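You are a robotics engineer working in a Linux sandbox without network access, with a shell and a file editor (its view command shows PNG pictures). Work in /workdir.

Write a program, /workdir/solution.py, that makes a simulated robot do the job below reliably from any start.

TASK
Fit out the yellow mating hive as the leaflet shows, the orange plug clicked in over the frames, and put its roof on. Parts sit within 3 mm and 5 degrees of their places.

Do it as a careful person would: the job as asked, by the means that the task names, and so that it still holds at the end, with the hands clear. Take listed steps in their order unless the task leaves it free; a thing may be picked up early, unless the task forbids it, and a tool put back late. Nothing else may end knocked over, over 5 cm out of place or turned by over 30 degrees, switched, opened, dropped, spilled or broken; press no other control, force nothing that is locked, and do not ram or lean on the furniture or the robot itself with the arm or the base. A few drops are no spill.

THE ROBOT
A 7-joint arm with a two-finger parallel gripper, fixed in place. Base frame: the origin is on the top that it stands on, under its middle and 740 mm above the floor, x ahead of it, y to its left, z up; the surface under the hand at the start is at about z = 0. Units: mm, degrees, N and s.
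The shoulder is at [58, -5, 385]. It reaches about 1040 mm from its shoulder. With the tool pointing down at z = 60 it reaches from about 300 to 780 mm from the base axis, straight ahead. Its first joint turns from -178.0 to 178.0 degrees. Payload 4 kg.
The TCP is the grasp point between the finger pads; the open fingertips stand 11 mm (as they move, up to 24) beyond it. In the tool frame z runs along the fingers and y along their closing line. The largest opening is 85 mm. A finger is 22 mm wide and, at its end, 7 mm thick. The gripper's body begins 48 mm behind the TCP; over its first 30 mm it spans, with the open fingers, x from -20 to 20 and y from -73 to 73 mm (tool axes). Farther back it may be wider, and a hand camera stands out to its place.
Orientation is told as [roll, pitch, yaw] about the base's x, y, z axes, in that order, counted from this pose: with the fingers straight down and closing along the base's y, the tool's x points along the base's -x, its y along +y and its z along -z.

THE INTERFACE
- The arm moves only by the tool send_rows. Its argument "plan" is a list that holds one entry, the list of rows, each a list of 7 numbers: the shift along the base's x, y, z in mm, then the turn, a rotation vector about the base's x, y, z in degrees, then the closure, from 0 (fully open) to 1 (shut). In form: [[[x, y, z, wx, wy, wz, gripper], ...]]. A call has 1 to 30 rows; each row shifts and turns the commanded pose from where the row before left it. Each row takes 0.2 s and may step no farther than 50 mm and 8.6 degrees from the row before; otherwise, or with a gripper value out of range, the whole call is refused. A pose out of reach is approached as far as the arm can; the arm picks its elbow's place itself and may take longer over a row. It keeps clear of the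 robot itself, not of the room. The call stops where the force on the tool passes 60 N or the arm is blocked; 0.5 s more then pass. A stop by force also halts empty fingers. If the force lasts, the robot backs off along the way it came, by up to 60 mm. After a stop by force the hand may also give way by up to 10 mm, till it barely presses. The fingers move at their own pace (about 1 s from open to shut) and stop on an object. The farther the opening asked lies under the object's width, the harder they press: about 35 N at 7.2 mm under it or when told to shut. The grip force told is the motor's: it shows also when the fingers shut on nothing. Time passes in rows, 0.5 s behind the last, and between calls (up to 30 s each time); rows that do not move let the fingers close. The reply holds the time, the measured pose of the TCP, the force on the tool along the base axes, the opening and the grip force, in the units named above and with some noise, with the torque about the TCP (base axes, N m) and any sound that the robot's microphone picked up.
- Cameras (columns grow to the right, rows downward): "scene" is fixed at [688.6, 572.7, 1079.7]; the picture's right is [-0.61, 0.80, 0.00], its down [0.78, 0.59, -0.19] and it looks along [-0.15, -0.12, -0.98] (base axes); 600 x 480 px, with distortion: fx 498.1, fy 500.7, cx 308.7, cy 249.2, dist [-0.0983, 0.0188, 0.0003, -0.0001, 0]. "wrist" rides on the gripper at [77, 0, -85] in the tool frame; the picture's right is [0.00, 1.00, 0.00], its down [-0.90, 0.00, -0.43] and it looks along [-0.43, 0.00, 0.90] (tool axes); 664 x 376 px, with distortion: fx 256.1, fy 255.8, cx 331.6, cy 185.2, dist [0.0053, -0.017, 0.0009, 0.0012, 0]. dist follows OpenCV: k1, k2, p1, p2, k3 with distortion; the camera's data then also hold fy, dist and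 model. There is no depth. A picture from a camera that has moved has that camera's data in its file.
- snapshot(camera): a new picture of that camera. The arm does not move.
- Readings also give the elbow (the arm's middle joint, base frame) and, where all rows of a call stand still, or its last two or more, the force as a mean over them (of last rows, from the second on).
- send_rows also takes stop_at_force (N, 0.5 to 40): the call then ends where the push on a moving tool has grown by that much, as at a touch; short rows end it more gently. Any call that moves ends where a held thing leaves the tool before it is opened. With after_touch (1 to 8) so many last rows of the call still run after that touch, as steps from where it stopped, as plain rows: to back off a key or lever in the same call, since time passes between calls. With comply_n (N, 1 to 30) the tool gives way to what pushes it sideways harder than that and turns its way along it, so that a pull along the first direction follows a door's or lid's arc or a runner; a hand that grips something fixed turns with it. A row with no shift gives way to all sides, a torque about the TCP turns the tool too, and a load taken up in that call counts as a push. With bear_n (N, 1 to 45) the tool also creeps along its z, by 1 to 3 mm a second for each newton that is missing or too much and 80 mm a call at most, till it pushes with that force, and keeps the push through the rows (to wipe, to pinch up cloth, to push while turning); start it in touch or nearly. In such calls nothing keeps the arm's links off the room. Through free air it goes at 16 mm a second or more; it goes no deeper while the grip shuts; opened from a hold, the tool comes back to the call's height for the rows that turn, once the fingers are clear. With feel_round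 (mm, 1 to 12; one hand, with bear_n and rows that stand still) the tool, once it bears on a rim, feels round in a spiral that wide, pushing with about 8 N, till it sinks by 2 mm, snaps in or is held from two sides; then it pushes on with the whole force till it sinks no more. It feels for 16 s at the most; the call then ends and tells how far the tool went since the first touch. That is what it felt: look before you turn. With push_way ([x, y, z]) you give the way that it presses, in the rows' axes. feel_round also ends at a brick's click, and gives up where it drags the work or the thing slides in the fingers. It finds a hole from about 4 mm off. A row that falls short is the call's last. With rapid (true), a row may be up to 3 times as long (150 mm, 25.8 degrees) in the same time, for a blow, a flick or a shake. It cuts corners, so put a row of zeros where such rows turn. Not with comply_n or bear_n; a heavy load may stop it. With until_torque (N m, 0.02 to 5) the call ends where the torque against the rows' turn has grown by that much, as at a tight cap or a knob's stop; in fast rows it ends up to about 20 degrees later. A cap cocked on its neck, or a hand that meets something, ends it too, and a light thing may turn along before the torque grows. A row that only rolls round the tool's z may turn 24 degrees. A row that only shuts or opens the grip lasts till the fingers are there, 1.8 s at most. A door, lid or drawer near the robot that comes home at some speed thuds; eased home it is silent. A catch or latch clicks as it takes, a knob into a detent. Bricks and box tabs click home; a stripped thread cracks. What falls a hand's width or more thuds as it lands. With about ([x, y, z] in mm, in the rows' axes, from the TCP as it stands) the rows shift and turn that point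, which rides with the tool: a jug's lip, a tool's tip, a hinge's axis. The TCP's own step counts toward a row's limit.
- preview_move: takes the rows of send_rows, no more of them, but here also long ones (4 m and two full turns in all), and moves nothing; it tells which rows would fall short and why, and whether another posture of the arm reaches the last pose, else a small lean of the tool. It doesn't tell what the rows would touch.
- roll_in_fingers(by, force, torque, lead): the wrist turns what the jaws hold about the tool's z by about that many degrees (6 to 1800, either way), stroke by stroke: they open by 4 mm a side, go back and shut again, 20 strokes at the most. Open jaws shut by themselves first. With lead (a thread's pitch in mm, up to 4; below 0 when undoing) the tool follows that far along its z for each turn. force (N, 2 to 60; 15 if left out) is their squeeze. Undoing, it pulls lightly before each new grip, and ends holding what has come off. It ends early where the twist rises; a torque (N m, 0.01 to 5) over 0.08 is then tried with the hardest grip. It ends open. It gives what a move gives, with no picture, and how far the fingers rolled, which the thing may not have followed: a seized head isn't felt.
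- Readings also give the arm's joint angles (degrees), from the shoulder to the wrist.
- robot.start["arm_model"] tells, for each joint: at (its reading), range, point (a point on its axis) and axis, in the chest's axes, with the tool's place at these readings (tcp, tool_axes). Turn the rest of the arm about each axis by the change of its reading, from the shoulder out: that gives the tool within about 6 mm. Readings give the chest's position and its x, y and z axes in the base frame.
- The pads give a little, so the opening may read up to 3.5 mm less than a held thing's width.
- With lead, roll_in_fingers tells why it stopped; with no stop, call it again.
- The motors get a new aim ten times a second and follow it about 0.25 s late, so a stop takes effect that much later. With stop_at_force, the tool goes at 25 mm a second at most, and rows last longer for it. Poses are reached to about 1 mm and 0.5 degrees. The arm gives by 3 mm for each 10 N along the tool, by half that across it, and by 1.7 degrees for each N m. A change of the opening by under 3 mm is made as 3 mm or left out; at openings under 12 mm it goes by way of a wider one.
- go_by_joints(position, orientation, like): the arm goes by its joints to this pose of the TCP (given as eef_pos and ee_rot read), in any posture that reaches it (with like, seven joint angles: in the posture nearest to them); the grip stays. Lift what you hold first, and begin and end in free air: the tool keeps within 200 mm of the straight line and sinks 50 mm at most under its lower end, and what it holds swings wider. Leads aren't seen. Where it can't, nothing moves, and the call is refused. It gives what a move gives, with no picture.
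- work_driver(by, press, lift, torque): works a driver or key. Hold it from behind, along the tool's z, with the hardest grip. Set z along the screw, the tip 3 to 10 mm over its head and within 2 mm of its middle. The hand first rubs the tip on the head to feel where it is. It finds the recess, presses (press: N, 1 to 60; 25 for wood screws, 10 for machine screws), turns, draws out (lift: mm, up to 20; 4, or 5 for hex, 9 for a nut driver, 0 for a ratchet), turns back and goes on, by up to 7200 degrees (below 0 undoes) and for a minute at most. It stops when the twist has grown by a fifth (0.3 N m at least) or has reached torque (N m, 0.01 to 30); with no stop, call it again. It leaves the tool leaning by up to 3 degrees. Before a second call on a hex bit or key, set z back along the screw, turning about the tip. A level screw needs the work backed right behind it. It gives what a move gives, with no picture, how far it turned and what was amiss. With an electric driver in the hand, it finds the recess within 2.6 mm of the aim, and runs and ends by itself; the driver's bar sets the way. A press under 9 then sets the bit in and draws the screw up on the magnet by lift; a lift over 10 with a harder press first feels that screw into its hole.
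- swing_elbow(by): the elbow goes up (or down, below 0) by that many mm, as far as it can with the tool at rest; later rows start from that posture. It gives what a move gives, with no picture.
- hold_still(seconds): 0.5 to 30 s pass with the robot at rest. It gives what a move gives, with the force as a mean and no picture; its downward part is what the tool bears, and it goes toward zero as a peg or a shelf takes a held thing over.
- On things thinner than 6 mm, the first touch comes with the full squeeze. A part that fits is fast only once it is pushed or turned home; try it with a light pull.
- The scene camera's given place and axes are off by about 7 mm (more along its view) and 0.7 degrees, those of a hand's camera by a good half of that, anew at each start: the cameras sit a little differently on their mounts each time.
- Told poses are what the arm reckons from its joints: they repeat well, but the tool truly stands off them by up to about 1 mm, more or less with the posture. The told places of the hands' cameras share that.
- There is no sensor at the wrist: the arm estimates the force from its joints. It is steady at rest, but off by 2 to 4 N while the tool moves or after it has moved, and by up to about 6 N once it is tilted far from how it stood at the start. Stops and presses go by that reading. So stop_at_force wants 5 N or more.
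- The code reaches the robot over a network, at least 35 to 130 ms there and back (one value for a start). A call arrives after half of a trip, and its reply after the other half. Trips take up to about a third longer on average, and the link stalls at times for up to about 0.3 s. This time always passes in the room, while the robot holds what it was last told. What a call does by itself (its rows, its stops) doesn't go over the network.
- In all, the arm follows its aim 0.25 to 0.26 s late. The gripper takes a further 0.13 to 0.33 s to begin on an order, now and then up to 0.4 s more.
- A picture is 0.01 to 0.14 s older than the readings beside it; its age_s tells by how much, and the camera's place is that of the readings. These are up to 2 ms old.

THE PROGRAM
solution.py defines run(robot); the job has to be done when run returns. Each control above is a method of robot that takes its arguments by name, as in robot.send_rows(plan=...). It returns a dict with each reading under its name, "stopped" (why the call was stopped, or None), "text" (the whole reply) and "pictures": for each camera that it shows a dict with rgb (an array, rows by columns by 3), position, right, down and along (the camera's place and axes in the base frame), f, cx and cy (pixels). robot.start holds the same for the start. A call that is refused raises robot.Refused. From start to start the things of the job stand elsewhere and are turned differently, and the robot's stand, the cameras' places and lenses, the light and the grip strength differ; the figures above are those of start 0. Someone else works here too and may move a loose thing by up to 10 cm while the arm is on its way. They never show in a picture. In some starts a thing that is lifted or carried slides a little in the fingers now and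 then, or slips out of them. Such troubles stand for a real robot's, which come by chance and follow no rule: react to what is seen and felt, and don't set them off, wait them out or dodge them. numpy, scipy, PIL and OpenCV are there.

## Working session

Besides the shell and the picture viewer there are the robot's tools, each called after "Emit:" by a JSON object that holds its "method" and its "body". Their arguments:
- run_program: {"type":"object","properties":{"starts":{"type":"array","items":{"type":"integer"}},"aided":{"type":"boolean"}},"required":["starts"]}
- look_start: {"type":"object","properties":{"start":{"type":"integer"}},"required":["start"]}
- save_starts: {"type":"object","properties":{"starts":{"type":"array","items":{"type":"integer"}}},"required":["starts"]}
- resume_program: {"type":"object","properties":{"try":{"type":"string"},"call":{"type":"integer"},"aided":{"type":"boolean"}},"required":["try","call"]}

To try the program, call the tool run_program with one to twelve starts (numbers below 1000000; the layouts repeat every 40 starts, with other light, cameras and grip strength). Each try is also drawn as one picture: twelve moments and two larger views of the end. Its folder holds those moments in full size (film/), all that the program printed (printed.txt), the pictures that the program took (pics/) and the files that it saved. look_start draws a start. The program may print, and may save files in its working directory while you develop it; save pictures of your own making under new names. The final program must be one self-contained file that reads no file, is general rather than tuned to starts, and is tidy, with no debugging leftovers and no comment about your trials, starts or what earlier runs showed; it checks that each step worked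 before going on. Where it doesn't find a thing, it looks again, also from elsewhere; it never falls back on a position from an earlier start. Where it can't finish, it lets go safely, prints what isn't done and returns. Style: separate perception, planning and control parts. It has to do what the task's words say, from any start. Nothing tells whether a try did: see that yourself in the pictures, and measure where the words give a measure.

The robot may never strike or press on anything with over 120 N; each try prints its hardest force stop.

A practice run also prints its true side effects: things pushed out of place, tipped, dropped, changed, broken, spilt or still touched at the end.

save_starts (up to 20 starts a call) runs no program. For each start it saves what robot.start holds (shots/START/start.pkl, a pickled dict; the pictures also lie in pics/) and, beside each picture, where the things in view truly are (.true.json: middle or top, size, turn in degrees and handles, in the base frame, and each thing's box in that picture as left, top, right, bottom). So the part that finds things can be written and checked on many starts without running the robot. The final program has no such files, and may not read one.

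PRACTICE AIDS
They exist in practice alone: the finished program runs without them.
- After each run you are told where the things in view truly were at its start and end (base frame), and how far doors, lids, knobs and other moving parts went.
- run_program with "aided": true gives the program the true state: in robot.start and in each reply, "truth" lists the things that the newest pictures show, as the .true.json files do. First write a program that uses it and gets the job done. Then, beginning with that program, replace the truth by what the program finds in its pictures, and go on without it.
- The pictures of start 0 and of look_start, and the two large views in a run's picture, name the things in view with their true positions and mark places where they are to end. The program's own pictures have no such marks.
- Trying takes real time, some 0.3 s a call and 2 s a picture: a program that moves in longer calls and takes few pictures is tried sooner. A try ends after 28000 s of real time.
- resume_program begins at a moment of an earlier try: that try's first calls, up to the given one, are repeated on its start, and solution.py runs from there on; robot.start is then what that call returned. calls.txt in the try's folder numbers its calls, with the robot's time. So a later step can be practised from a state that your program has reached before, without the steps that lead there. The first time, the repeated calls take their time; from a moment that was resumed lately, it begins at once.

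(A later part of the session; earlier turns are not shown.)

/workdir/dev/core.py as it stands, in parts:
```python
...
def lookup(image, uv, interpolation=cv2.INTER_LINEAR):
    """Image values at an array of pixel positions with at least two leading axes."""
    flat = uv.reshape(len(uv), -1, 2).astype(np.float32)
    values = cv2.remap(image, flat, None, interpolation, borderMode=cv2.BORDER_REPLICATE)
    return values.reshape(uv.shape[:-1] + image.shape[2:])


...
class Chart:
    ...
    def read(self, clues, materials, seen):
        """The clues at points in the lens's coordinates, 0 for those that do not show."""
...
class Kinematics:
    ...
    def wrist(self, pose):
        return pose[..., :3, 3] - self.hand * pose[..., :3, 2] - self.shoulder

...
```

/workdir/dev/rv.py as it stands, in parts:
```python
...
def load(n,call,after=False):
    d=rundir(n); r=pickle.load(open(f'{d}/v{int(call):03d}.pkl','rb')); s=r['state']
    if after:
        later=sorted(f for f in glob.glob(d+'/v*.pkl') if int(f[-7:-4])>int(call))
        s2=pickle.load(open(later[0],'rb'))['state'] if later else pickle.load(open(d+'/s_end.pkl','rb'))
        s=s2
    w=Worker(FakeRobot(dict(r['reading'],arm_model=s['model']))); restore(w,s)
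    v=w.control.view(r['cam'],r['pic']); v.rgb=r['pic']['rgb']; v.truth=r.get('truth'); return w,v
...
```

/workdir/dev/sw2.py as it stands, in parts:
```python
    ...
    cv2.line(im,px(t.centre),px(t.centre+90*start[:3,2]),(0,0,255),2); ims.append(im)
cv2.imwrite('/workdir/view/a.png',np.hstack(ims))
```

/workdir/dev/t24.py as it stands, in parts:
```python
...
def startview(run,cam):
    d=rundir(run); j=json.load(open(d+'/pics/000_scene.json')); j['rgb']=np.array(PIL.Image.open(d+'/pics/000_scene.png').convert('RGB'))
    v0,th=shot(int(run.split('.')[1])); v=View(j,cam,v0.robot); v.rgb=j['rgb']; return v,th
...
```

```bash
cd /workdir/dev; cat > fin.py <<'E'
# fin.py run "start:x,y,yaw ..." : rectified views of the inside and of the plug, from each try's own pictures
import cv2,glob,sys,json,numpy as np
run=sys.argv[1]; tiles=[]
def cam(f):
    j=json.load(open(f[:-4]+'.json')); j=j.get('camera',j)
    return j
def rect(f,hive,z,S=1.6):
    j=cam(f); im=cv2.imread(f); x,y,a=hive; a=np.radians(a); R=np.array([[np.cos(a),-np.sin(a)],[np.sin(a),np.cos(a)]])
    o=np.array([x,y])+R@[0,15]; u,v=np.meshgrid(np.arange(-125,125,1/S),np.arange(85,-105,-1/S))
    P=np.dstack([np.dstack([u,v])@R.T+o,np.full(u.shape,z)])-j['position']
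    L=P@np.c_[j['right'],j['down'],j['along']]; xy=L[...,:2]/np.maximum(L[...,2:],1); r=(xy**2).sum(-1,keepdims=True); k=j.get('dist',[0]*5)
    uv=xy*(1+k[0]*r+k[1]*r*r)*[j['f'],j.get('fy',j['f'])]+[j['cx'],j['cy']]
    return cv2.remap(im,uv.astype(np.float32),None,cv2.INTER_CUBIC)
def blue(t):
    h=cv2.cvtColor(t[70:200,290:360],cv2.COLOR_BGR2HSV); return ((abs(h[...,0].astype(int)-107)<12)&(h[...,1]>70)).mean()
for item in sys.argv[2].split():
    s,h=item.split(':'); hive=[float(v) for v in h.split(',')]; fs=sorted(glob.glob(f'/workdir/runs/{run}_start{s}/pics/*.png'))
    sc=[i for i,f in enumerate(fs) if 'scene' in f]
    before=lambda i: next(f for f in fs[:i][::-1] if 'wrist' in f)
    bl=[i for i,f in enumerate(fs) if 'wrist' in f and blue(rect(f,hive,108))>0.25]
    opened=max(i for i in sc if i<max(bl))
    for f,z in ((before(opened),108),(before(sc[-1]),118)):
        t=rect(f,hive,z); cv2.putText(t,s+' '+f.split('/')[-1][:3],(4,16),0,0.55,(0,255,0),2); tiles.append(t)
while len(tiles)%4: tiles.append(tiles[0]*0)
cv2.imwrite('/workdir/view/'+sys.argv[3],np.vstack([np.hstack(tiles[i:i+4]) for i in range(0,len(tiles),4)]))
E
head -c 400 ../runs/060_start137/pics/006_wrist.json; echo
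python fin.py 060 "125:487,389,-86 126:480,354,-82 127:626,-67,-133 128:558,419,-7 129:480,353,0 130:424,-436,-86" a.png && python fin.py 060 "131:495,437,9 132:480,383,12 133:429,440,92 134:623,22,-29 135:501,473,-176 137:711,-41,147" b.png && echo ok
```

```text
{"position": [575.9, -42.2, 319.3], "right": [0.0041, 1.0, 0.0049], "down": [0.7599, -0.0062, 0.6501], "along": [0.6501, 0.001, -0.7599], "f": 256.1, "cx": 331.6, "cy": 185.2, "fy": 255.8, "dist": [0.0053, -0.017, 0.0009, 0.0012, 0], "model": "radial", "age_s": 0.017}
ok
```

View /workdir/view/a.png

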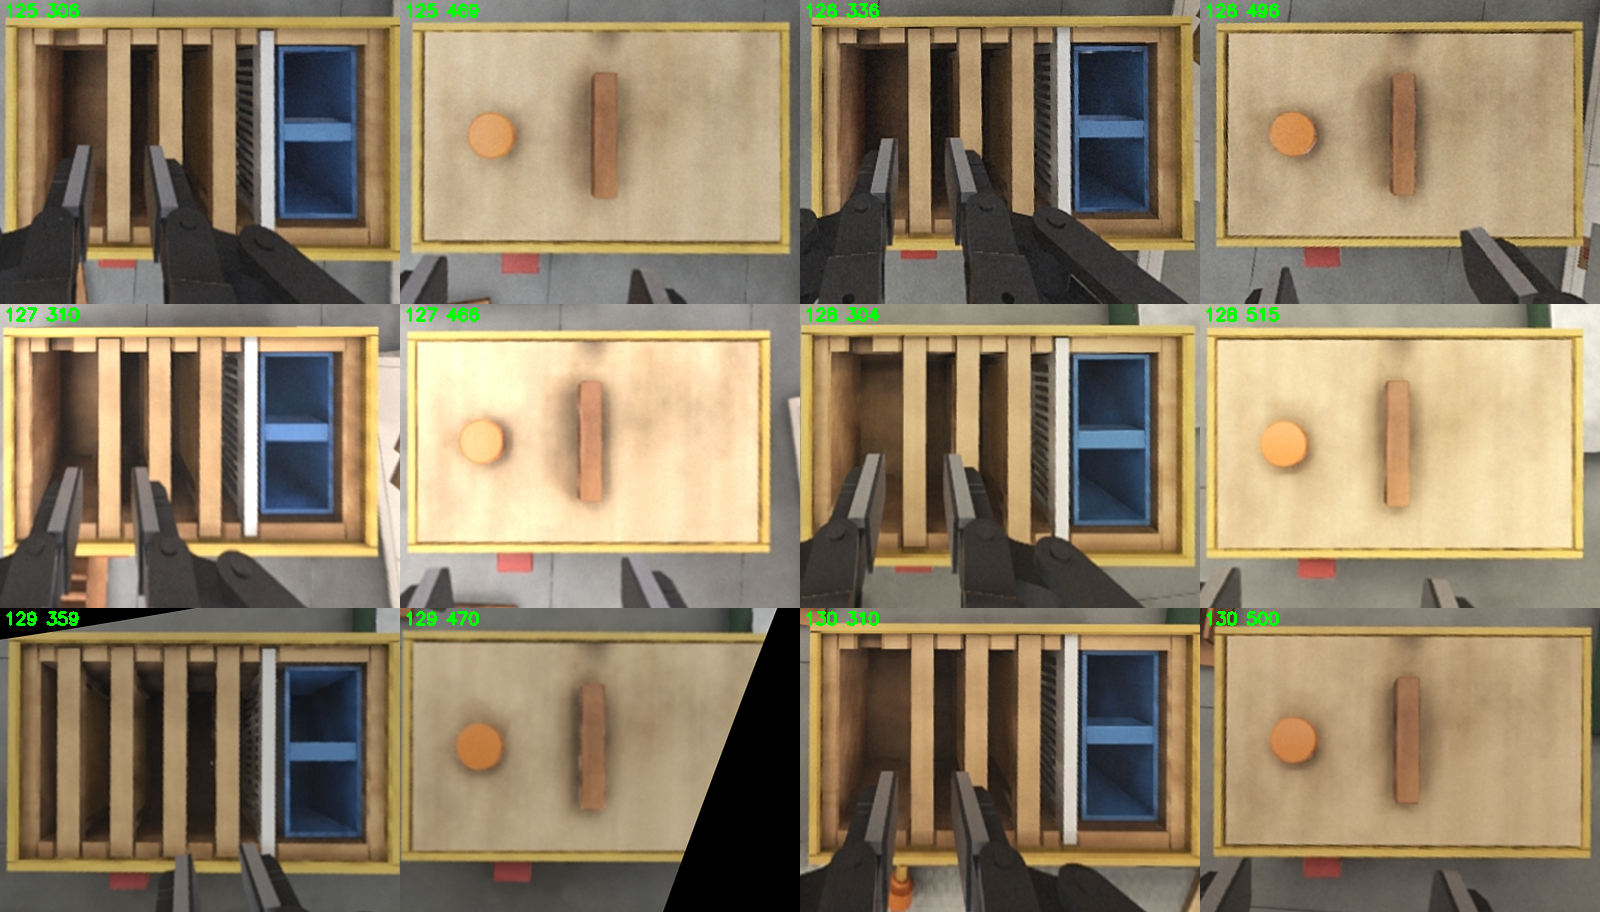

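View /workdir/view/b.png

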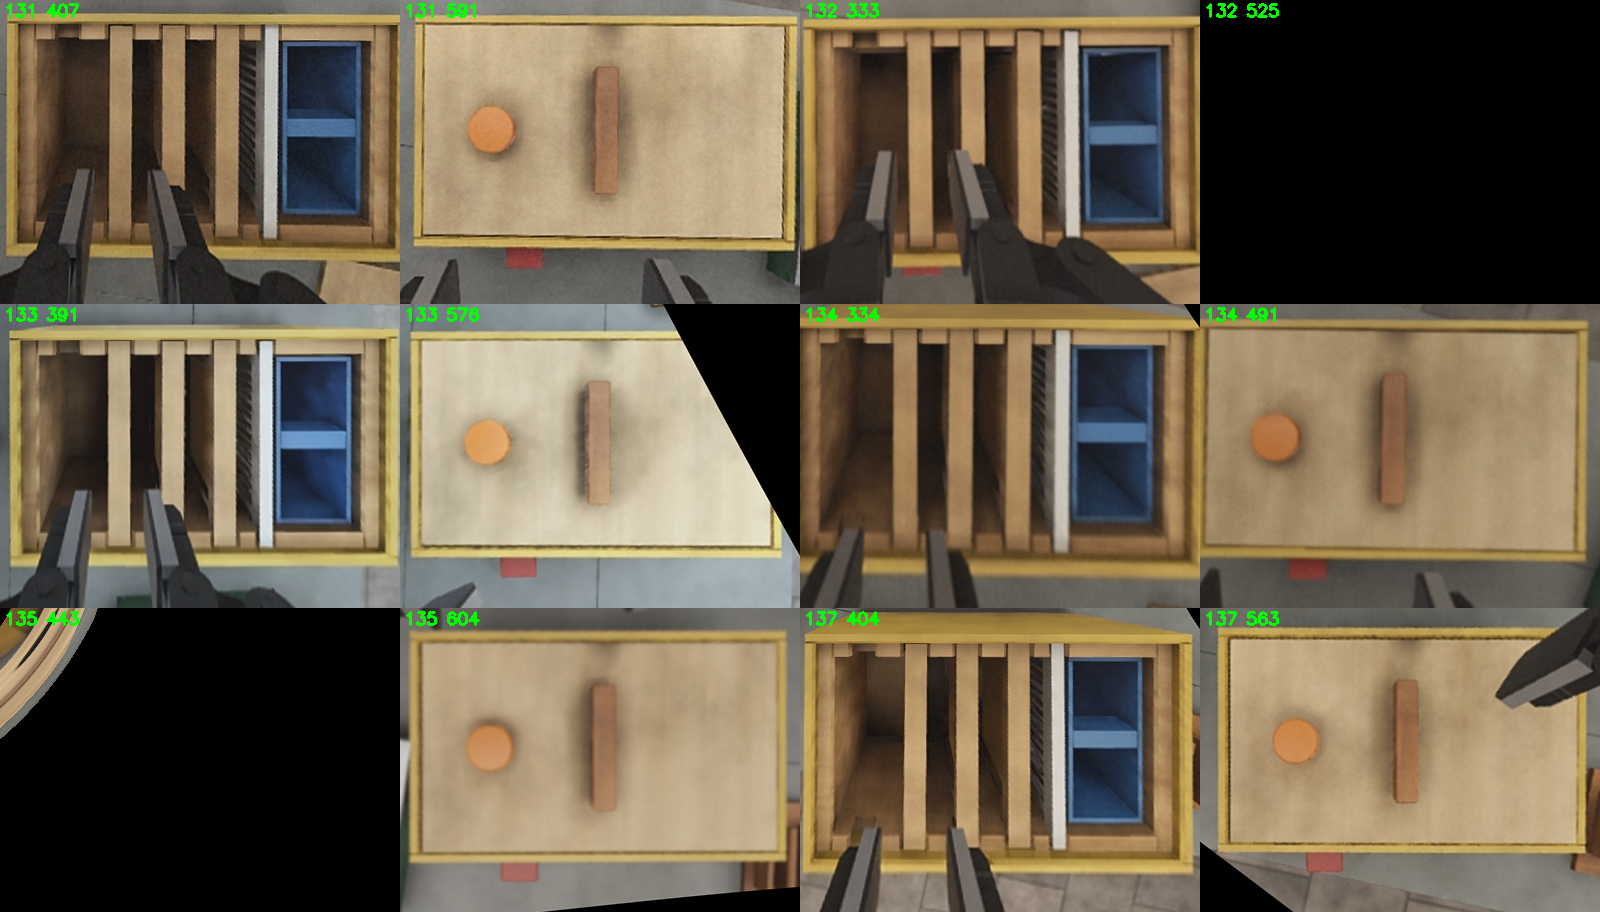

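```bash
cd /workdir/dev; python - <<'E'
s=open('fin.py').read()
a=s.index("    opened=max"); b=s.index("        t=rect(f,hive,z)")
s=s[:a]+'''    def orange(t):
        h=cv2.cvtColor(t[122:148,78:104],cv2.COLOR_BGR2HSV); return ((h[...,0]<21)&(h[...,1]>110)&(h[...,2]>120)).mean()
    for f,z in [(fs[max(bl)],108)]+[(max(f for f in fs if 'wrist' in f and orange(rect(f,hive,118))>0.8),118)]*(s=='132'):
'''+s[b:]
s=s.replace("while len(tiles)%4","while len(tiles)%4")
open('fin.py','w').write(s)
E
python fin.py 060 "125:487,389,-86 126:480,354,-82 127:626,-67,-133 128:558,419,-7 129:480,353,0 130:424,-436,-86 131:495,437,9 132:480,383,12 133:429,440,92 134:623,22,-29 135:501,473,-176 137:711,-41,147" a.png && echo ok
python - <<'E'
import numpy as np
D={125:(487,389,-86,503,390,-87),126:(480,354,-82,496,357,-82),127:(626,-67,-133,638,-78,-133),128:(558,419,-7,559,434,173),129:(480,353,0,479,368,-180),130:(424,-436,-86,438,-435,94),131:(495,437,9,492,451,-171),132:(480,383,12,475,397,-168),133:(429,440,92,414,439,-88),134:(623,22,-29,630,36,150),135:(501,473,-176,504,458,-176),137:(711,-41,147,703,-55,147)}
for s,(x,y,a,rx,ry,ra) in D.items():
    t=np.radians(a); print(s,'roof off %.1f mm, %d deg'%(np.hypot(x-15*np.sin(t)-rx,y+15*np.cos(t)-ry),abs((ra-a+90)%180-90)),end='; ')
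E
```

```text
ok
125 roof off 1.0 mm, 1 deg; 126 roof off 1.5 mm, 0 deg; 127 roof off 1.3 mm, 0 deg; 128 roof off 0.8 mm, 0 deg; 129 roof off 1.0 mm, 0 deg; 130 roof off 1.0 mm, 0 deg; 131 roof off 1.0 mm, 0 deg; 132 roof off 2.0 mm, 0 deg; 133 roof off 0.5 mm, 0 deg; 134 roof off 0.9 mm, 1 deg; 135 roof off 2.0 mm, 0 deg; 137 roof off 1.4 mm, 0 deg; 
```

View /workdir/view/a.png

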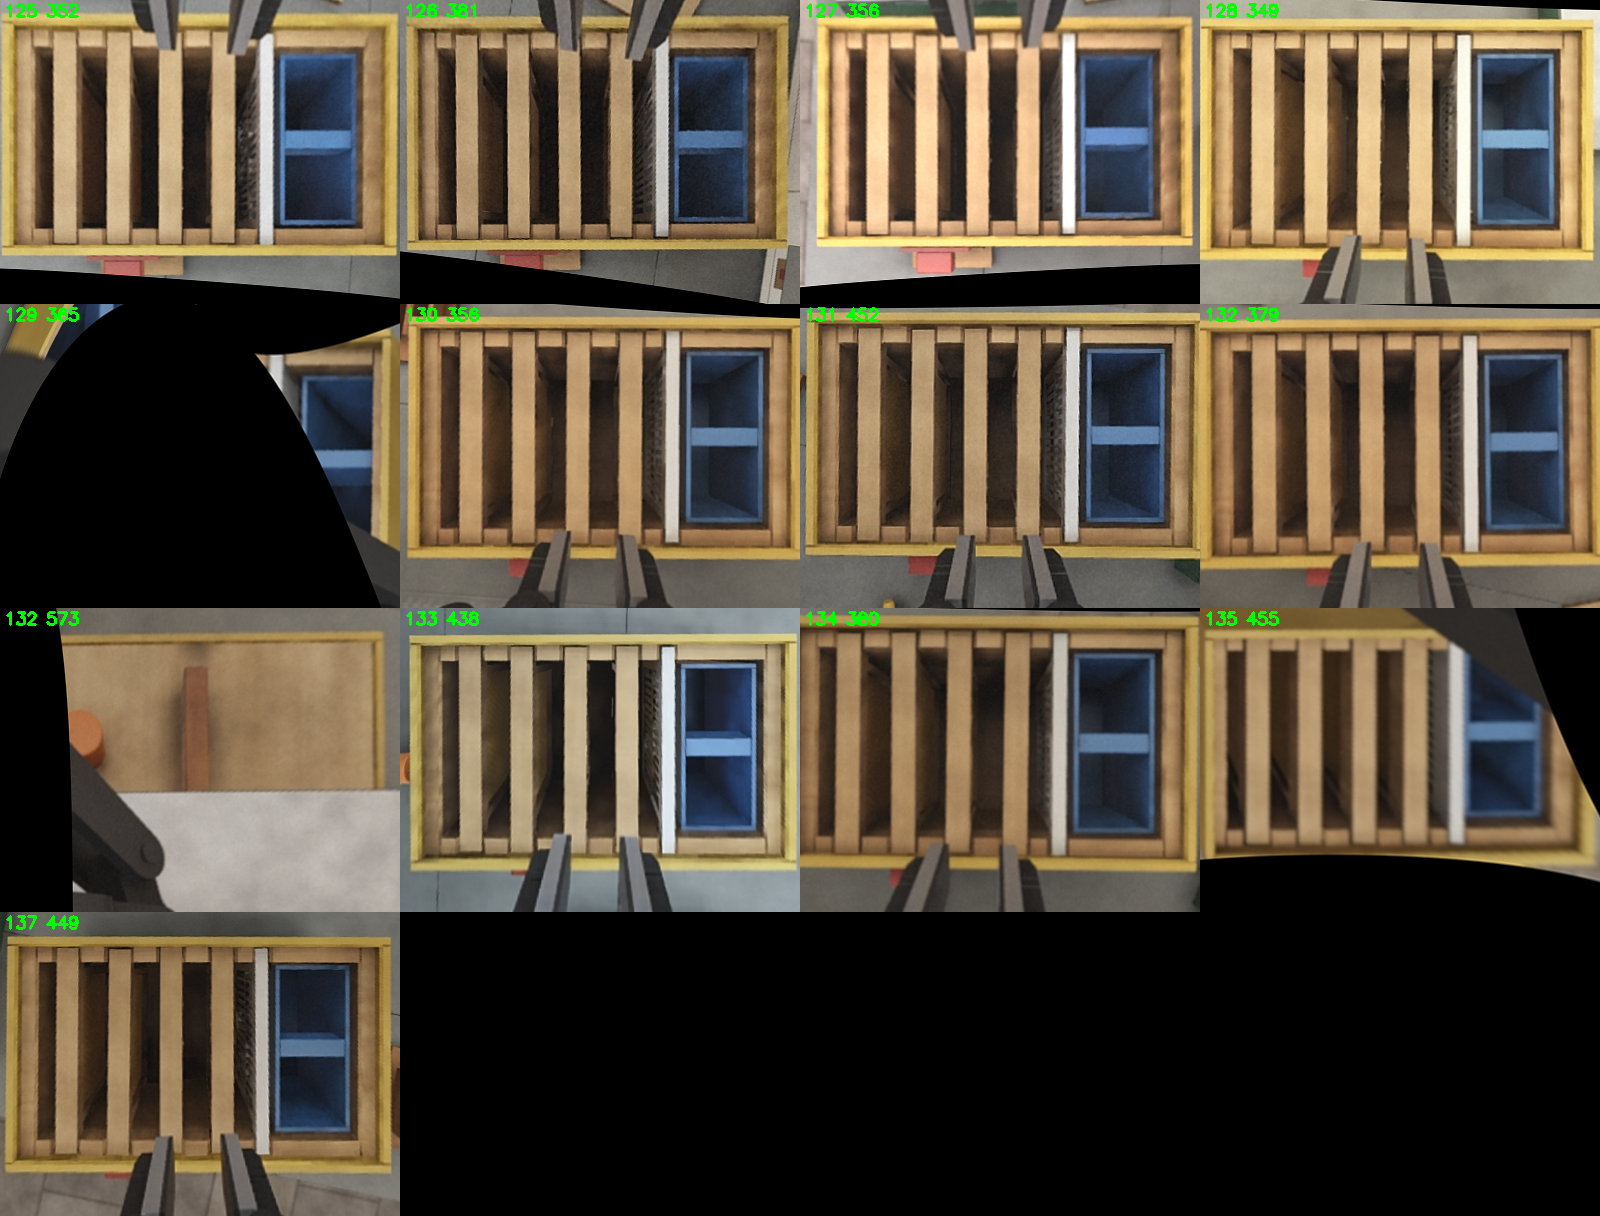

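View /workdir/runs/060_start137/film.png

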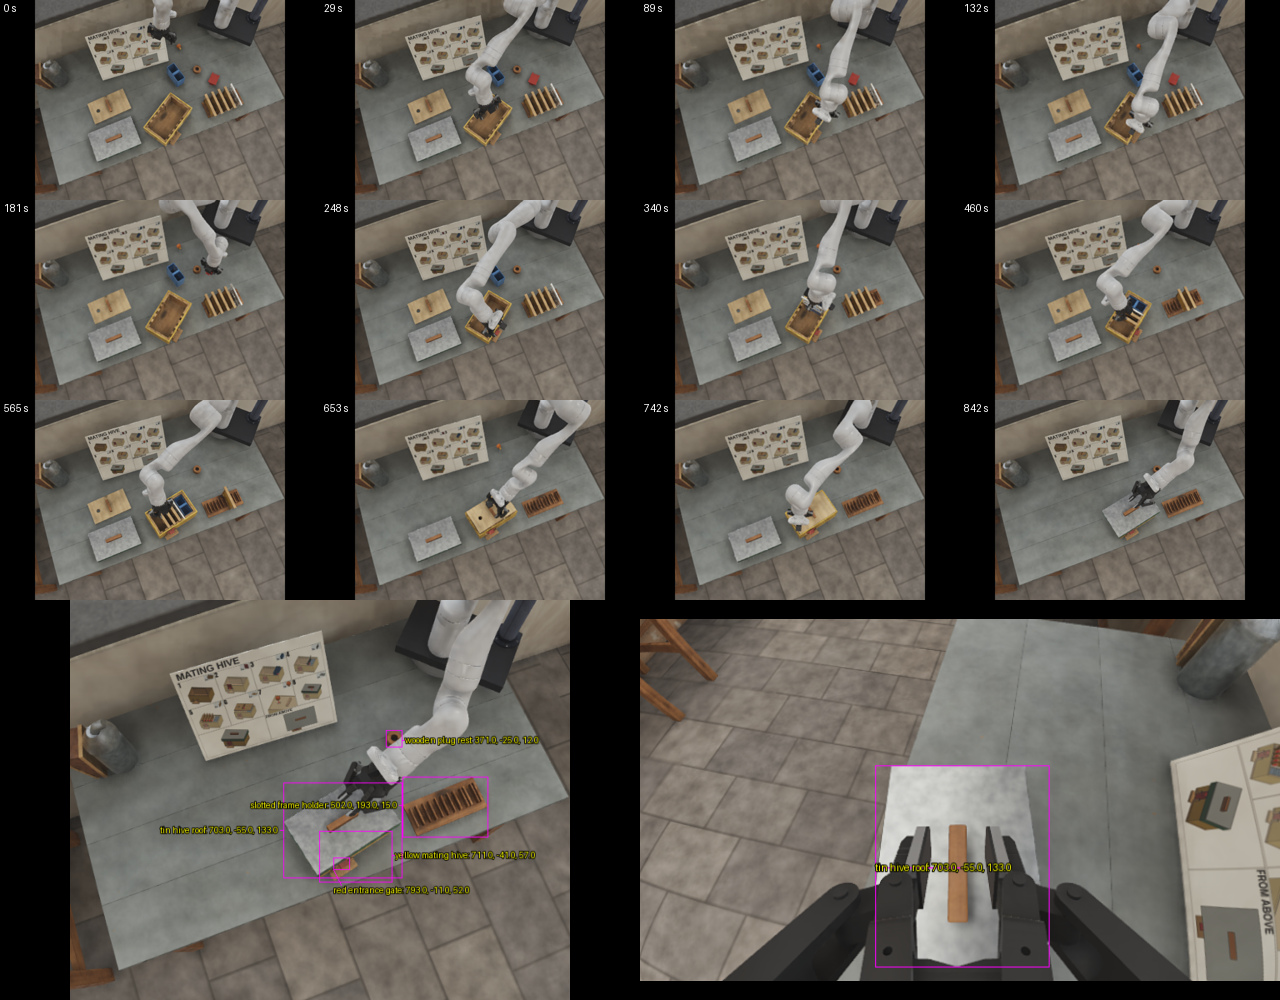

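```bash
cd /workdir/dev; grep -nE "^(RIM|HOLE_X|FRAME_X|FEEDER_X|EXCLUDER_X|GATE_X|FLOOR)|RIM,|FRAME_X =|^HIVE" p2_models.py | head; sed -n 1,22p p2_models.py | cut -c1-150; grep -n -A16 "def press" p6_control.py; grep -n "clicked" p6_control.py; for s in 125 126 127 128 129 130 131 132 133 134 135 137; do echo -n "$s: "; ls ../runs/060_start$s/pics/*scene.png | sed 's/.*\///; s/_scene.png//' | tr '\n' ' '; echo; done
```

```text
113:FLOOR, NOTCH, LEDGE, RIM, GUIDE_TOP = 12.0, 96.3, 106.8, 114.0, 52.0
114:FRAME_X, EXCLUDER_X, FEEDER_X, GATE_X, HOLE_X = (-85.5, -51.7, -17.9, 15.9), 41.8, 78.0, -51.8, -68.5
119:    boxes += both_sides(1, -121, 121, 69, 74, FLOOR, RIM, YELLOW)
120:    boxes += both_sides(0, 116.4, 121, -69, 69, FLOOR, RIM, YELLOW)
133:HIVE = hive_shape()

# =============================================================================
# Models: the parts of the kit and the robot's hand, as boxes and round rods
# =============================================================================

MATERIALS = ["yellow", "pine", "liner", "brown", "comb", "white", "red", "blue", "orange", "wax",
             "ply", "tin", "green", "hole", "paper", "mesh", "robot"]
YELLOW, PINE, LINER, BROWN, COMB, WHITE, RED, BLUE, ORANGE, WAX, PLY, TIN, GREEN, HOLE, PAPER, MESH, ROBOT = range(17)
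BACKGROUND = -1
CORNERS = np.array(list(itertools.product((0, 1), repeat=3)))
BOX_EDGES = [(a, b) for a in range(8) for b in range(a) if np.abs(CORNERS[a] - CORNERS[b]).sum() == 1]


class Shape:
    """Boxes are (x0, x1, y0, y1, z0, z1, material); rods, along z, are (x, y, radius, z0, z1, material)."""

    def __init__(self, boxes=(), rods=()):
        self.boxes, self.rods = list(boxes), list(rods)
        bounds = self.boxes + [(x - r, x + r, y - r, y + r, z0, z1, m) for x, y, r, z0, z1, m in self.rods]
        bounds = np.array(bounds, float)
        self.low = np.minimum(bounds[:, 0:6:2], bounds[:, 1:6:2])
        self.high = np.maximum(bounds[:, 0:6:2], bounds[:, 1:6:2])
106:    def press(self, most):
107-        """Push down ever harder, giving way to the sides, till something clicks or the force is reached."""
108-        idle = np.array(self.reading["force"])
109-        for _ in range(20):
110-            force = self.reading["force"] - idle
111-            if self.clicked or force[2] > most or self.send([np.r_[0.15 * force[:2], -1.5, 0, 0, 0]] * 2):
112-                break
113-
114-    def swing(self, posture):
115-        """Go by the joints to a posture in free air; whether the arm has found a way."""
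116-        pose = self.arm.forward(posture[None])[0][0]
117-        try:
118-            self.note(self.robot.go_by_joints(position=pose[:3, 3].tolist(), like=posture.tolist(),
119-                                              orientation=angles_of_pose(pose).tolist()))
120-        except self.robot.Refused:
121-            return False
122-        self.aim = self.pose
37:        self.robot, self.hand, self.clicked = robot, hand, False
46:        self.clicked |= bool(re.search(r"heard:.*(snap|click)", reading.get("text") or ""))
111:            if self.clicked or force[2] > most or self.send([np.r_[0.15 * force[:2], -1.5, 0, 0, 0]] * 2):
125: 000 002 016 018 074 125 175 220 263 308 354 400 471 
126: 000 002 017 019 057 111 162 211 254 296 338 383 430 498 
127: 000 002 017 019 085 135 186 227 270 312 358 405 468 
128: 000 002 017 019 073 125 175 221 263 306 351 396 420 450 517 
129: 000 002 017 019 081 132 180 224 266 309 361 408 472 
130: 000 002 016 018 079 131 181 226 269 312 358 406 437 502 
131: 000 002 016 018 076 131 222 277 319 361 409 454 497 527 593 
132: 000 002 016 018 054 109 159 208 251 293 335 381 426 453 513 538 
133: 000 002 016 018 060 088 122 180 223 267 310 352 394 440 482 511 578 
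134: 000 002 017 019 054 109 159 207 251 294 336 382 427 493 
135: 000 002 016 018 056 106 132 187 231 293 336 378 424 452 497 503 507 511 538 606 
137: 000 002 017 019 048 050 077 106 155 202 247 290 333 365 406 451 492 565 
```

```bash
cd /workdir; awk 'NR>1{d=$2-p} {p=$2} $1>=488 && $1<=545 {printf "%s:%s(%.1f) ", $1, substr($4,1,4), d}' runs/060_start137/calls.txt; echo; sed -n 285,318p dev/p7_job.py
```

```text
488:send(0.8) 489:send(0.7) 490:snap(0.1) 491:send(2.3) 492:send(0.8) 493:send(0.7) 494:send(1.1) 495:send(0.8) 496:snap(0.0) 497:send(1.4) 498:send(0.7) 499:send(0.8) 500:send(0.9) 501:send(3.4) 502:send(1.5) 503:send(2.3) 504:send(0.8) 505:snap(0.0) 506:send(3.8) 507:send(0.7) 508:snap(0.0) 509:send(1.7) 510:send(3.1) 511:send(1.5) 512:send(0.7) 513:send(0.8) 514:send(2.6) 515:send(0.9) 516:send(1.0) 517:send(0.9) 518:send(1.0) 519:send(0.9) 520:send(1.0) 521:send(0.9) 522:send(0.9) 523:send(2.4) 524:send(1.7) 525:send(2.4) 526:send(0.7) 527:snap(0.0) 528:send(1.0) 529:snap(0.0) 530:send(2.7) 531:send(0.8) 532:snap(0.0) 533:send(3.4) 534:send(2.4) 535:go_b(6.9) 536:go_b(6.7) 537:send(3.9) 538:send(0.8) 539:snap(0.0) 540:send(1.6) 541:send(0.8) 542:send(0.7) 543:send(2.1) 544:send(0.8) 545:send(0.7) 
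        control, hive = self.control, self.kit.hive
        plan = self.planner.shunt(fitting, hive.pose @ self.home, sequel)
        if plan is None or not self.pinch(hive, plan):
            return plan is not None
        home = hive.pose @ self.home
        with contextlib.suppress(Dropped):
            for _ in range(3):
                grip = inverse(hive.pose) @ control.pose
                lag = shift(*(control.aim - control.pose)[:2, 3])
                stop = control.feel([lag @ plan.place.pose @ grip], 4, stop_at_force=30)
                hive.pose = control.pose @ inverse(grip)
                if not self.kit.track(control.look("wrist"), hive) or stop or within(hive.pose, plan.place.pose, 3, 3):
                    break
        control.set_opening(plan.leaving.opening + 8)
        control.aim = control.pose
        control.move([raised(control.pose, HOVER)], 10)
        hive.sure = False
        self.inspect(hive)
        self.home = inverse(hive.pose if hive.known else hive.last) @ home
        return True

    def gauge(self, base=None):
        """Measure the held part and the thing that takes it in one picture; what `track` says of that thing."""
        view = self.control.look("wrist")
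        if not self.kit.gauge(view, self.held) and self.control.opening < max(self.plan.grip.width - 5, 1):
            raise Dropped(f"the {self.held.name} is no longer in the fingers")
        self.kit.learn(view)
        if base is None:
            return None
        seen = self.kit.track(view, self.kit.hive)
        return seen if base is self.kit.hive else self.kit.track(view, base)

    def let_go(self, opening, carrier, way=UP):
        control = self.control
```

```bash
cd /workdir/dev; cat > fm.py <<'E'
# independent measure of the inner parts against the rim, in rectified pictures; scene montage of the longer tries
import sys; sys.argv=['x','060','','z.png']
src=open('fin.py').read(); exec(src[:src.index('for item in')])
from scipy.ndimage import gaussian_filter1d as g1
T={125:((487,389,-86),352),126:((480,354,-82),381),127:((626,-67,-133),356),128:((558,419,-7),349),129:((480,353,0),359),130:((424,-436,-86),356),131:((495,437,9),452),132:((480,383,12),379),133:((429,440,92),438),134:((623,22,-29),380),135:((501,473,-176),422),137:((711,-41,147),449)}
S=4
for s,(h,n) in T.items():
    f=f'/workdir/runs/060_start{s}/pics/{n:03d}_wrist.png'
    t=rect(f,h,107.8,S).astype(float); band=t[(85-15)*S:(85+15)*S]; x=np.arange(-125,125,1/S)
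    p=g1(band.mean((0,2)),2); d=np.gradient(p)
    def bar(c,w):
        cs=np.arange(c-7,c+7,0.1); return cs[np.argmax(np.interp(cs-w/2,x,d)-np.interp(cs+w/2,x,d))]
    fr=np.array([bar(c,14) for c in (-85.5,-51.7,-17.9,15.9)]); ex=bar(41.8,8)
    bl=g1((t[(85-45)*S:(85-20)*S,:,0]-t[(85-45)*S:(85-20)*S,:,2]).mean(0)/(t[(85-45)*S:(85-20)*S].mean((0,2))+20),2); xb=x[(bl>0.25)&(x>48)]
    r=rect(f,h,114,S).astype(float)[(85-15)*S:(85+15)*S]; y=g1(((r[...,1]-r[...,0])/(r[...,2]+20)).mean(0),2)
    hue=g1(cv2.cvtColor(r.astype(np.uint8),cv2.COLOR_BGR2HSV)[...,0].astype(float).mean(0),2); dv=np.gradient(g1(r[...,1].mean(0),2))
    cs=np.arange(110,123,0.1); a=-cs[np.argmin(np.interp(-cs,x,np.gradient(hue)))]; b=cs[np.argmax(np.interp(cs,x,np.gradient(hue))*(cs<119.5))]
    m=np.r_[fr,ex,(xb.min()+xb.max())/2]; nom=np.r_[-85.5,-51.7,-17.9,15.9,41.8,78]
    k=np.polyfit(nom,m,1); print(s,'raw',np.round(m-nom,1),' after camera scale/shift',np.round(m-np.polyval(k,nom),1))
rows=[]
for s,ns in {128:(351,396,420,450,517),131:(131,222,277,497,527),132:(381,426,453,513,538),133:(60,88,122,482,511),135:(106,132,187,231,293),1350:(424,452,497,511,538),137:(48,77,106,333,365),130:(312,358,406,437,502)}.items():
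    row=[]
    for n in ns:
        im=cv2.imread(f'/workdir/runs/060_start{str(s)[:3]}/pics/{n:03d}_scene.png')[50:430,50:590]; im=cv2.resize(im,(340,239),interpolation=cv2.INTER_AREA)
        cv2.putText(im,f'{str(s)[:3]} {n}',(4,16),0,0.55,(0,255,0),2); row.append(im)
    rows.append(np.hstack(row))
cv2.imwrite('/workdir/view/a.png',np.vstack(rows[:4])); cv2.imwrite('/workdir/view/b.png',np.vstack(rows[4:]))
E
ls ../runs/060_start135/pics | grep -E "^4[12].*png"; python fm.py
```

```text
414_wrist.png
418_wrist.png
422_wrist.png
424_scene.png
429_wrist.png
125 raw [ 0.7  0.2 -0.9 -1.4 -0.3 -5.4]  after camera scale/shift [-0.5 -0.  -0.1  0.3  2.2 -1.8]
126 raw [ 2.   0.4 -1.4 -2.9 -3.1 -8. ]  after camera scale/shift [-0.4 -0.1 -0.   0.3  1.5 -1.4]
127 raw [ 6.9  5.5  3.6  1.6  0.9 -5.8]  after camera scale/shift [-1.  -0.   0.4  0.8  1.9 -2.2]
128 raw [-0.7 -1.3 -1.8 -3.2 -2.1 -5.5]  after camera scale/shift [-0.3 -0.1  0.3 -0.3  1.5 -1. ]
129 raw [ 3.   2.5  1.9  1.3  0.9 -1.8]  after camera scale/shift [-0.4 -0.1  0.2  0.5  0.8 -1. ]
130 raw [ 4.5  3.5  3.7  2.9  3.2 -0.4]  after camera scale/shift [-0.3 -0.5  0.5  0.4  1.3 -1.4]
131 raw [3.2 2.7 2.2 1.8 3.2 0. ]  after camera scale/shift [-0.1 -0.1 -0.2 -0.1  1.6 -1.1]
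132 raw [-0.   0.4 -0.1  1.3  2.2 -1. ]  after camera scale/shift [-0.4 -0.  -0.5  0.8  1.7 -1.6]
133 raw [ 4.   2.4  2.4  0.6  0.7 -4.1]  after camera scale/shift [-0.5 -0.6  0.8  0.4  1.6 -1.7]
134 raw [-5.3 -7.  -7.  -6.1 -4.6 -5.8]  after camera scale/shift [ 1.  -0.8 -1.  -0.2  1.1 -0.2]
135 raw [ 1.3  0.5  1.2 -0.4 -0.3 -3.8]  after camera scale/shift [-0.6 -0.5  1.1  0.3  1.1 -1.4]
137 raw [ 2.   0.7 -0.6 -2.1 -3.3 -7.4]  after camera scale/shift [-0.6 -0.1  0.4  0.7  0.9 -1.3]
```

View /workdir/view/a.png

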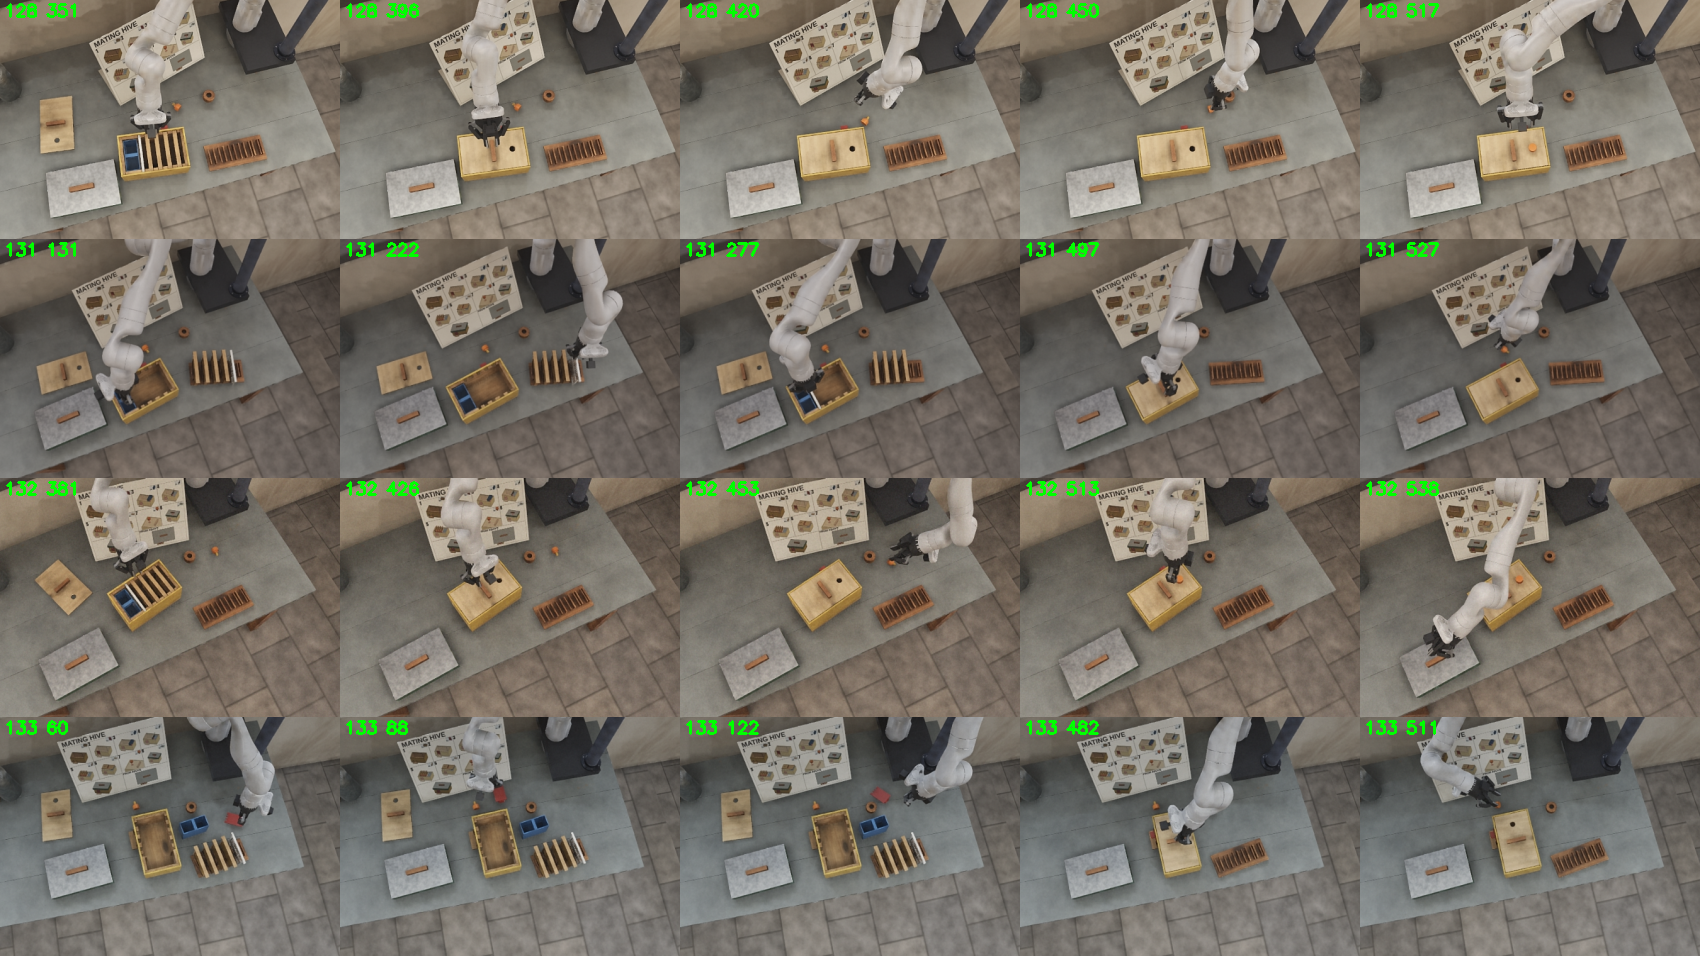

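View /workdir/view/b.png

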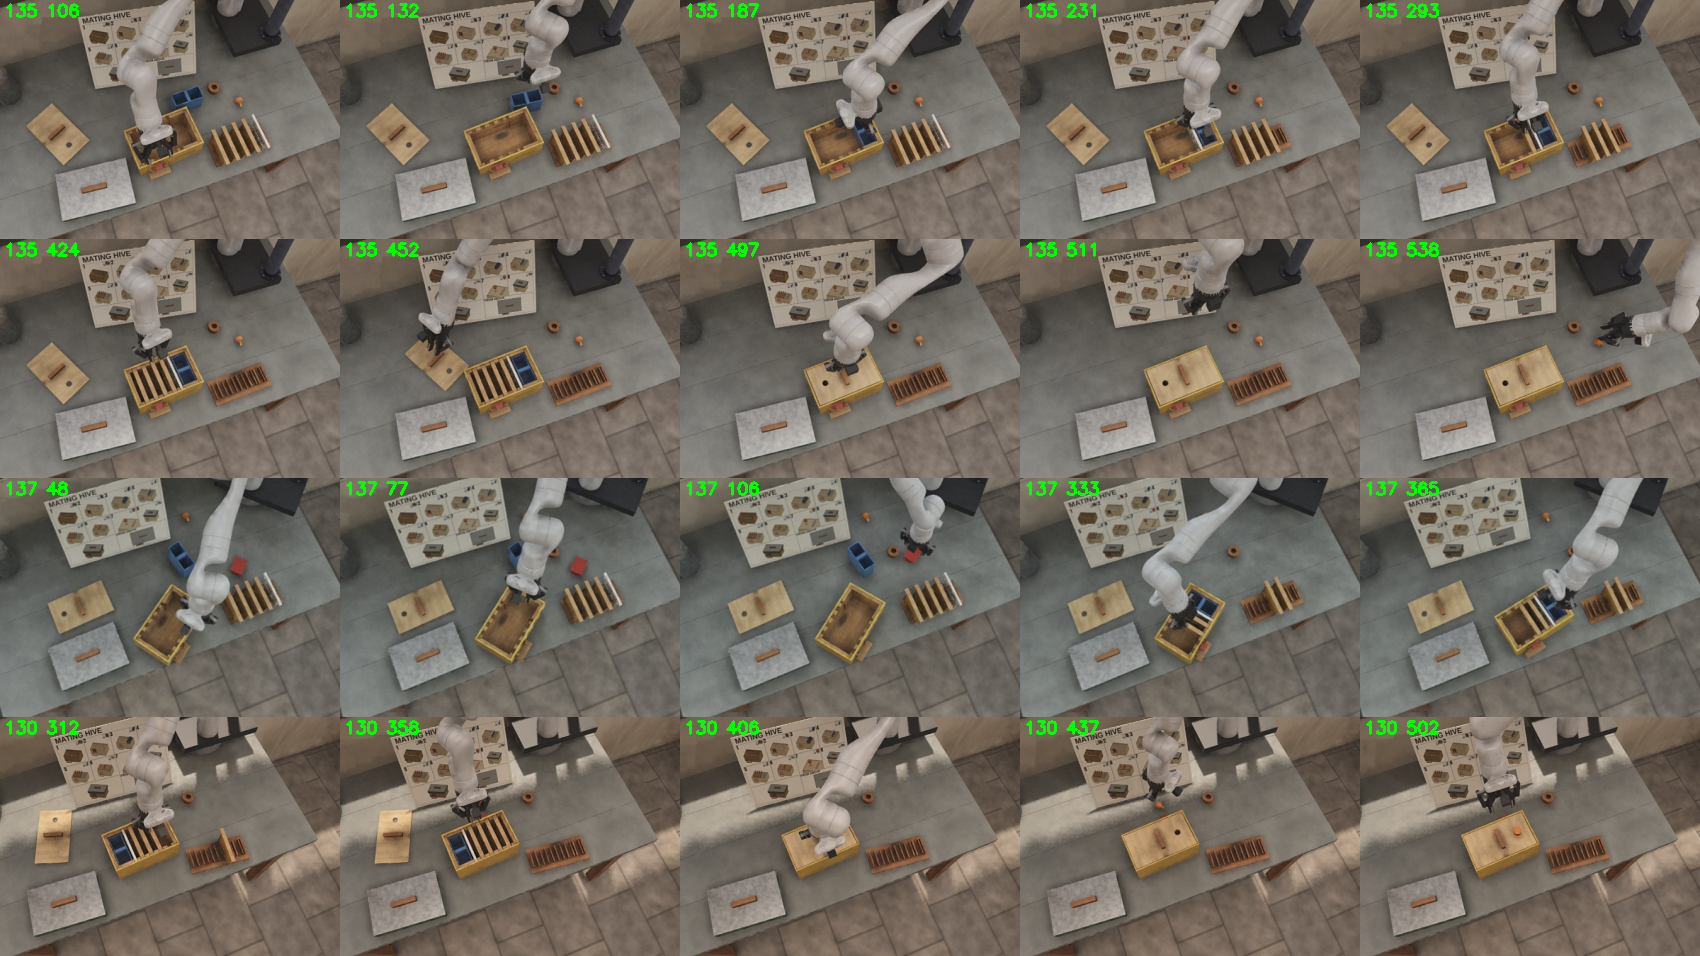

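```bash
cd /workdir/dev; python - <<'E'
import glob,cv2,numpy as np
rows=[]
for s,a,b in ((128,397,432),(133,61,100),(131,132,222),(132,514,575),(135,232,293)):
    fs=[f for f in sorted(glob.glob(f'/workdir/runs/060_start{s}/pics/*wrist.png')) if a<=int(f.split('/')[-1][:3])<=b]
    print(s,[f.split('/')[-1][:3] for f in fs])
    if len(fs)>6: fs=[fs[int(round(i))] for i in np.linspace(0,len(fs)-1,6)]
    row=[]
    for f in fs:
        im=cv2.resize(cv2.imread(f)[:,80:584],(300,224),interpolation=cv2.INTER_AREA); cv2.putText(im,f'{s} '+f.split('/')[-1][:3],(4,16),0,0.55,(0,255,0),2); row.append(im)
    while len(row)<6: row.append(row[0]*0)
    rows.append(np.hstack(row))
cv2.imwrite('/workdir/view/a.png',np.vstack(rows))
# calls just before the scene pictures in question
for s,n in ((128,420),(133,88),(132,538),(131,222)):
    pics=[f for f in sorted(glob.glob(f'/workdir/runs/060_start{s}/pics/*.png')) if not f.split('/')[-1].startswith('000')]
    k=[int(f.split('/')[-1][:3]) for f in pics].index(n)
    L=[l.split() for l in open(f'/workdir/runs/060_start{s}/calls.txt')]; i=[j for j,l in enumerate(L) if l[3]=='snapshot'][k]
    print(s,' '.join(f'{L[j][0]}:{L[j][3][:4]}({float(L[j][1])-float(L[j-1][1]):.1f})' for j in range(i-9,i+1)))
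E
```

```text
128 ['400', '406', '423', '427']
133 ['063', '071', '091', '095', '098']
131 ['137', '156', '163', '171', '178', '187', '195', '202', '211']
132 ['517', '525', '541', '543', '545', '549', '568', '573']
135 ['235', '253', '258', '266', '273', '280', '287', '291']
128 373:send(2.2) 374:send(0.8) 375:send(0.8) 376:send(0.8) 377:send(1.6) 378:send(1.6) 379:send(1.9) 380:send(1.6) 381:send(0.8) 382:snap(0.1)
133 62:send(0.8) 63:send(0.9) 64:send(0.8) 65:send(2.1) 66:send(2.2) 67:send(1.6) 68:send(3.4) 69:send(0.8) 70:send(0.8) 71:snap(0.1)
132 486:send(0.8) 487:send(2.2) 488:send(0.9) 489:send(0.8) 490:send(1.6) 491:send(3.1) 492:send(1.9) 493:send(1.9) 494:send(0.8) 495:snap(0.1)
131 183:send(1.0) 184:send(0.8) 185:send(0.8) 186:send(1.9) 187:send(1.8) 188:send(1.6) 189:send(2.1) 190:send(0.8) 191:send(0.8) 192:snap(0.0)
```

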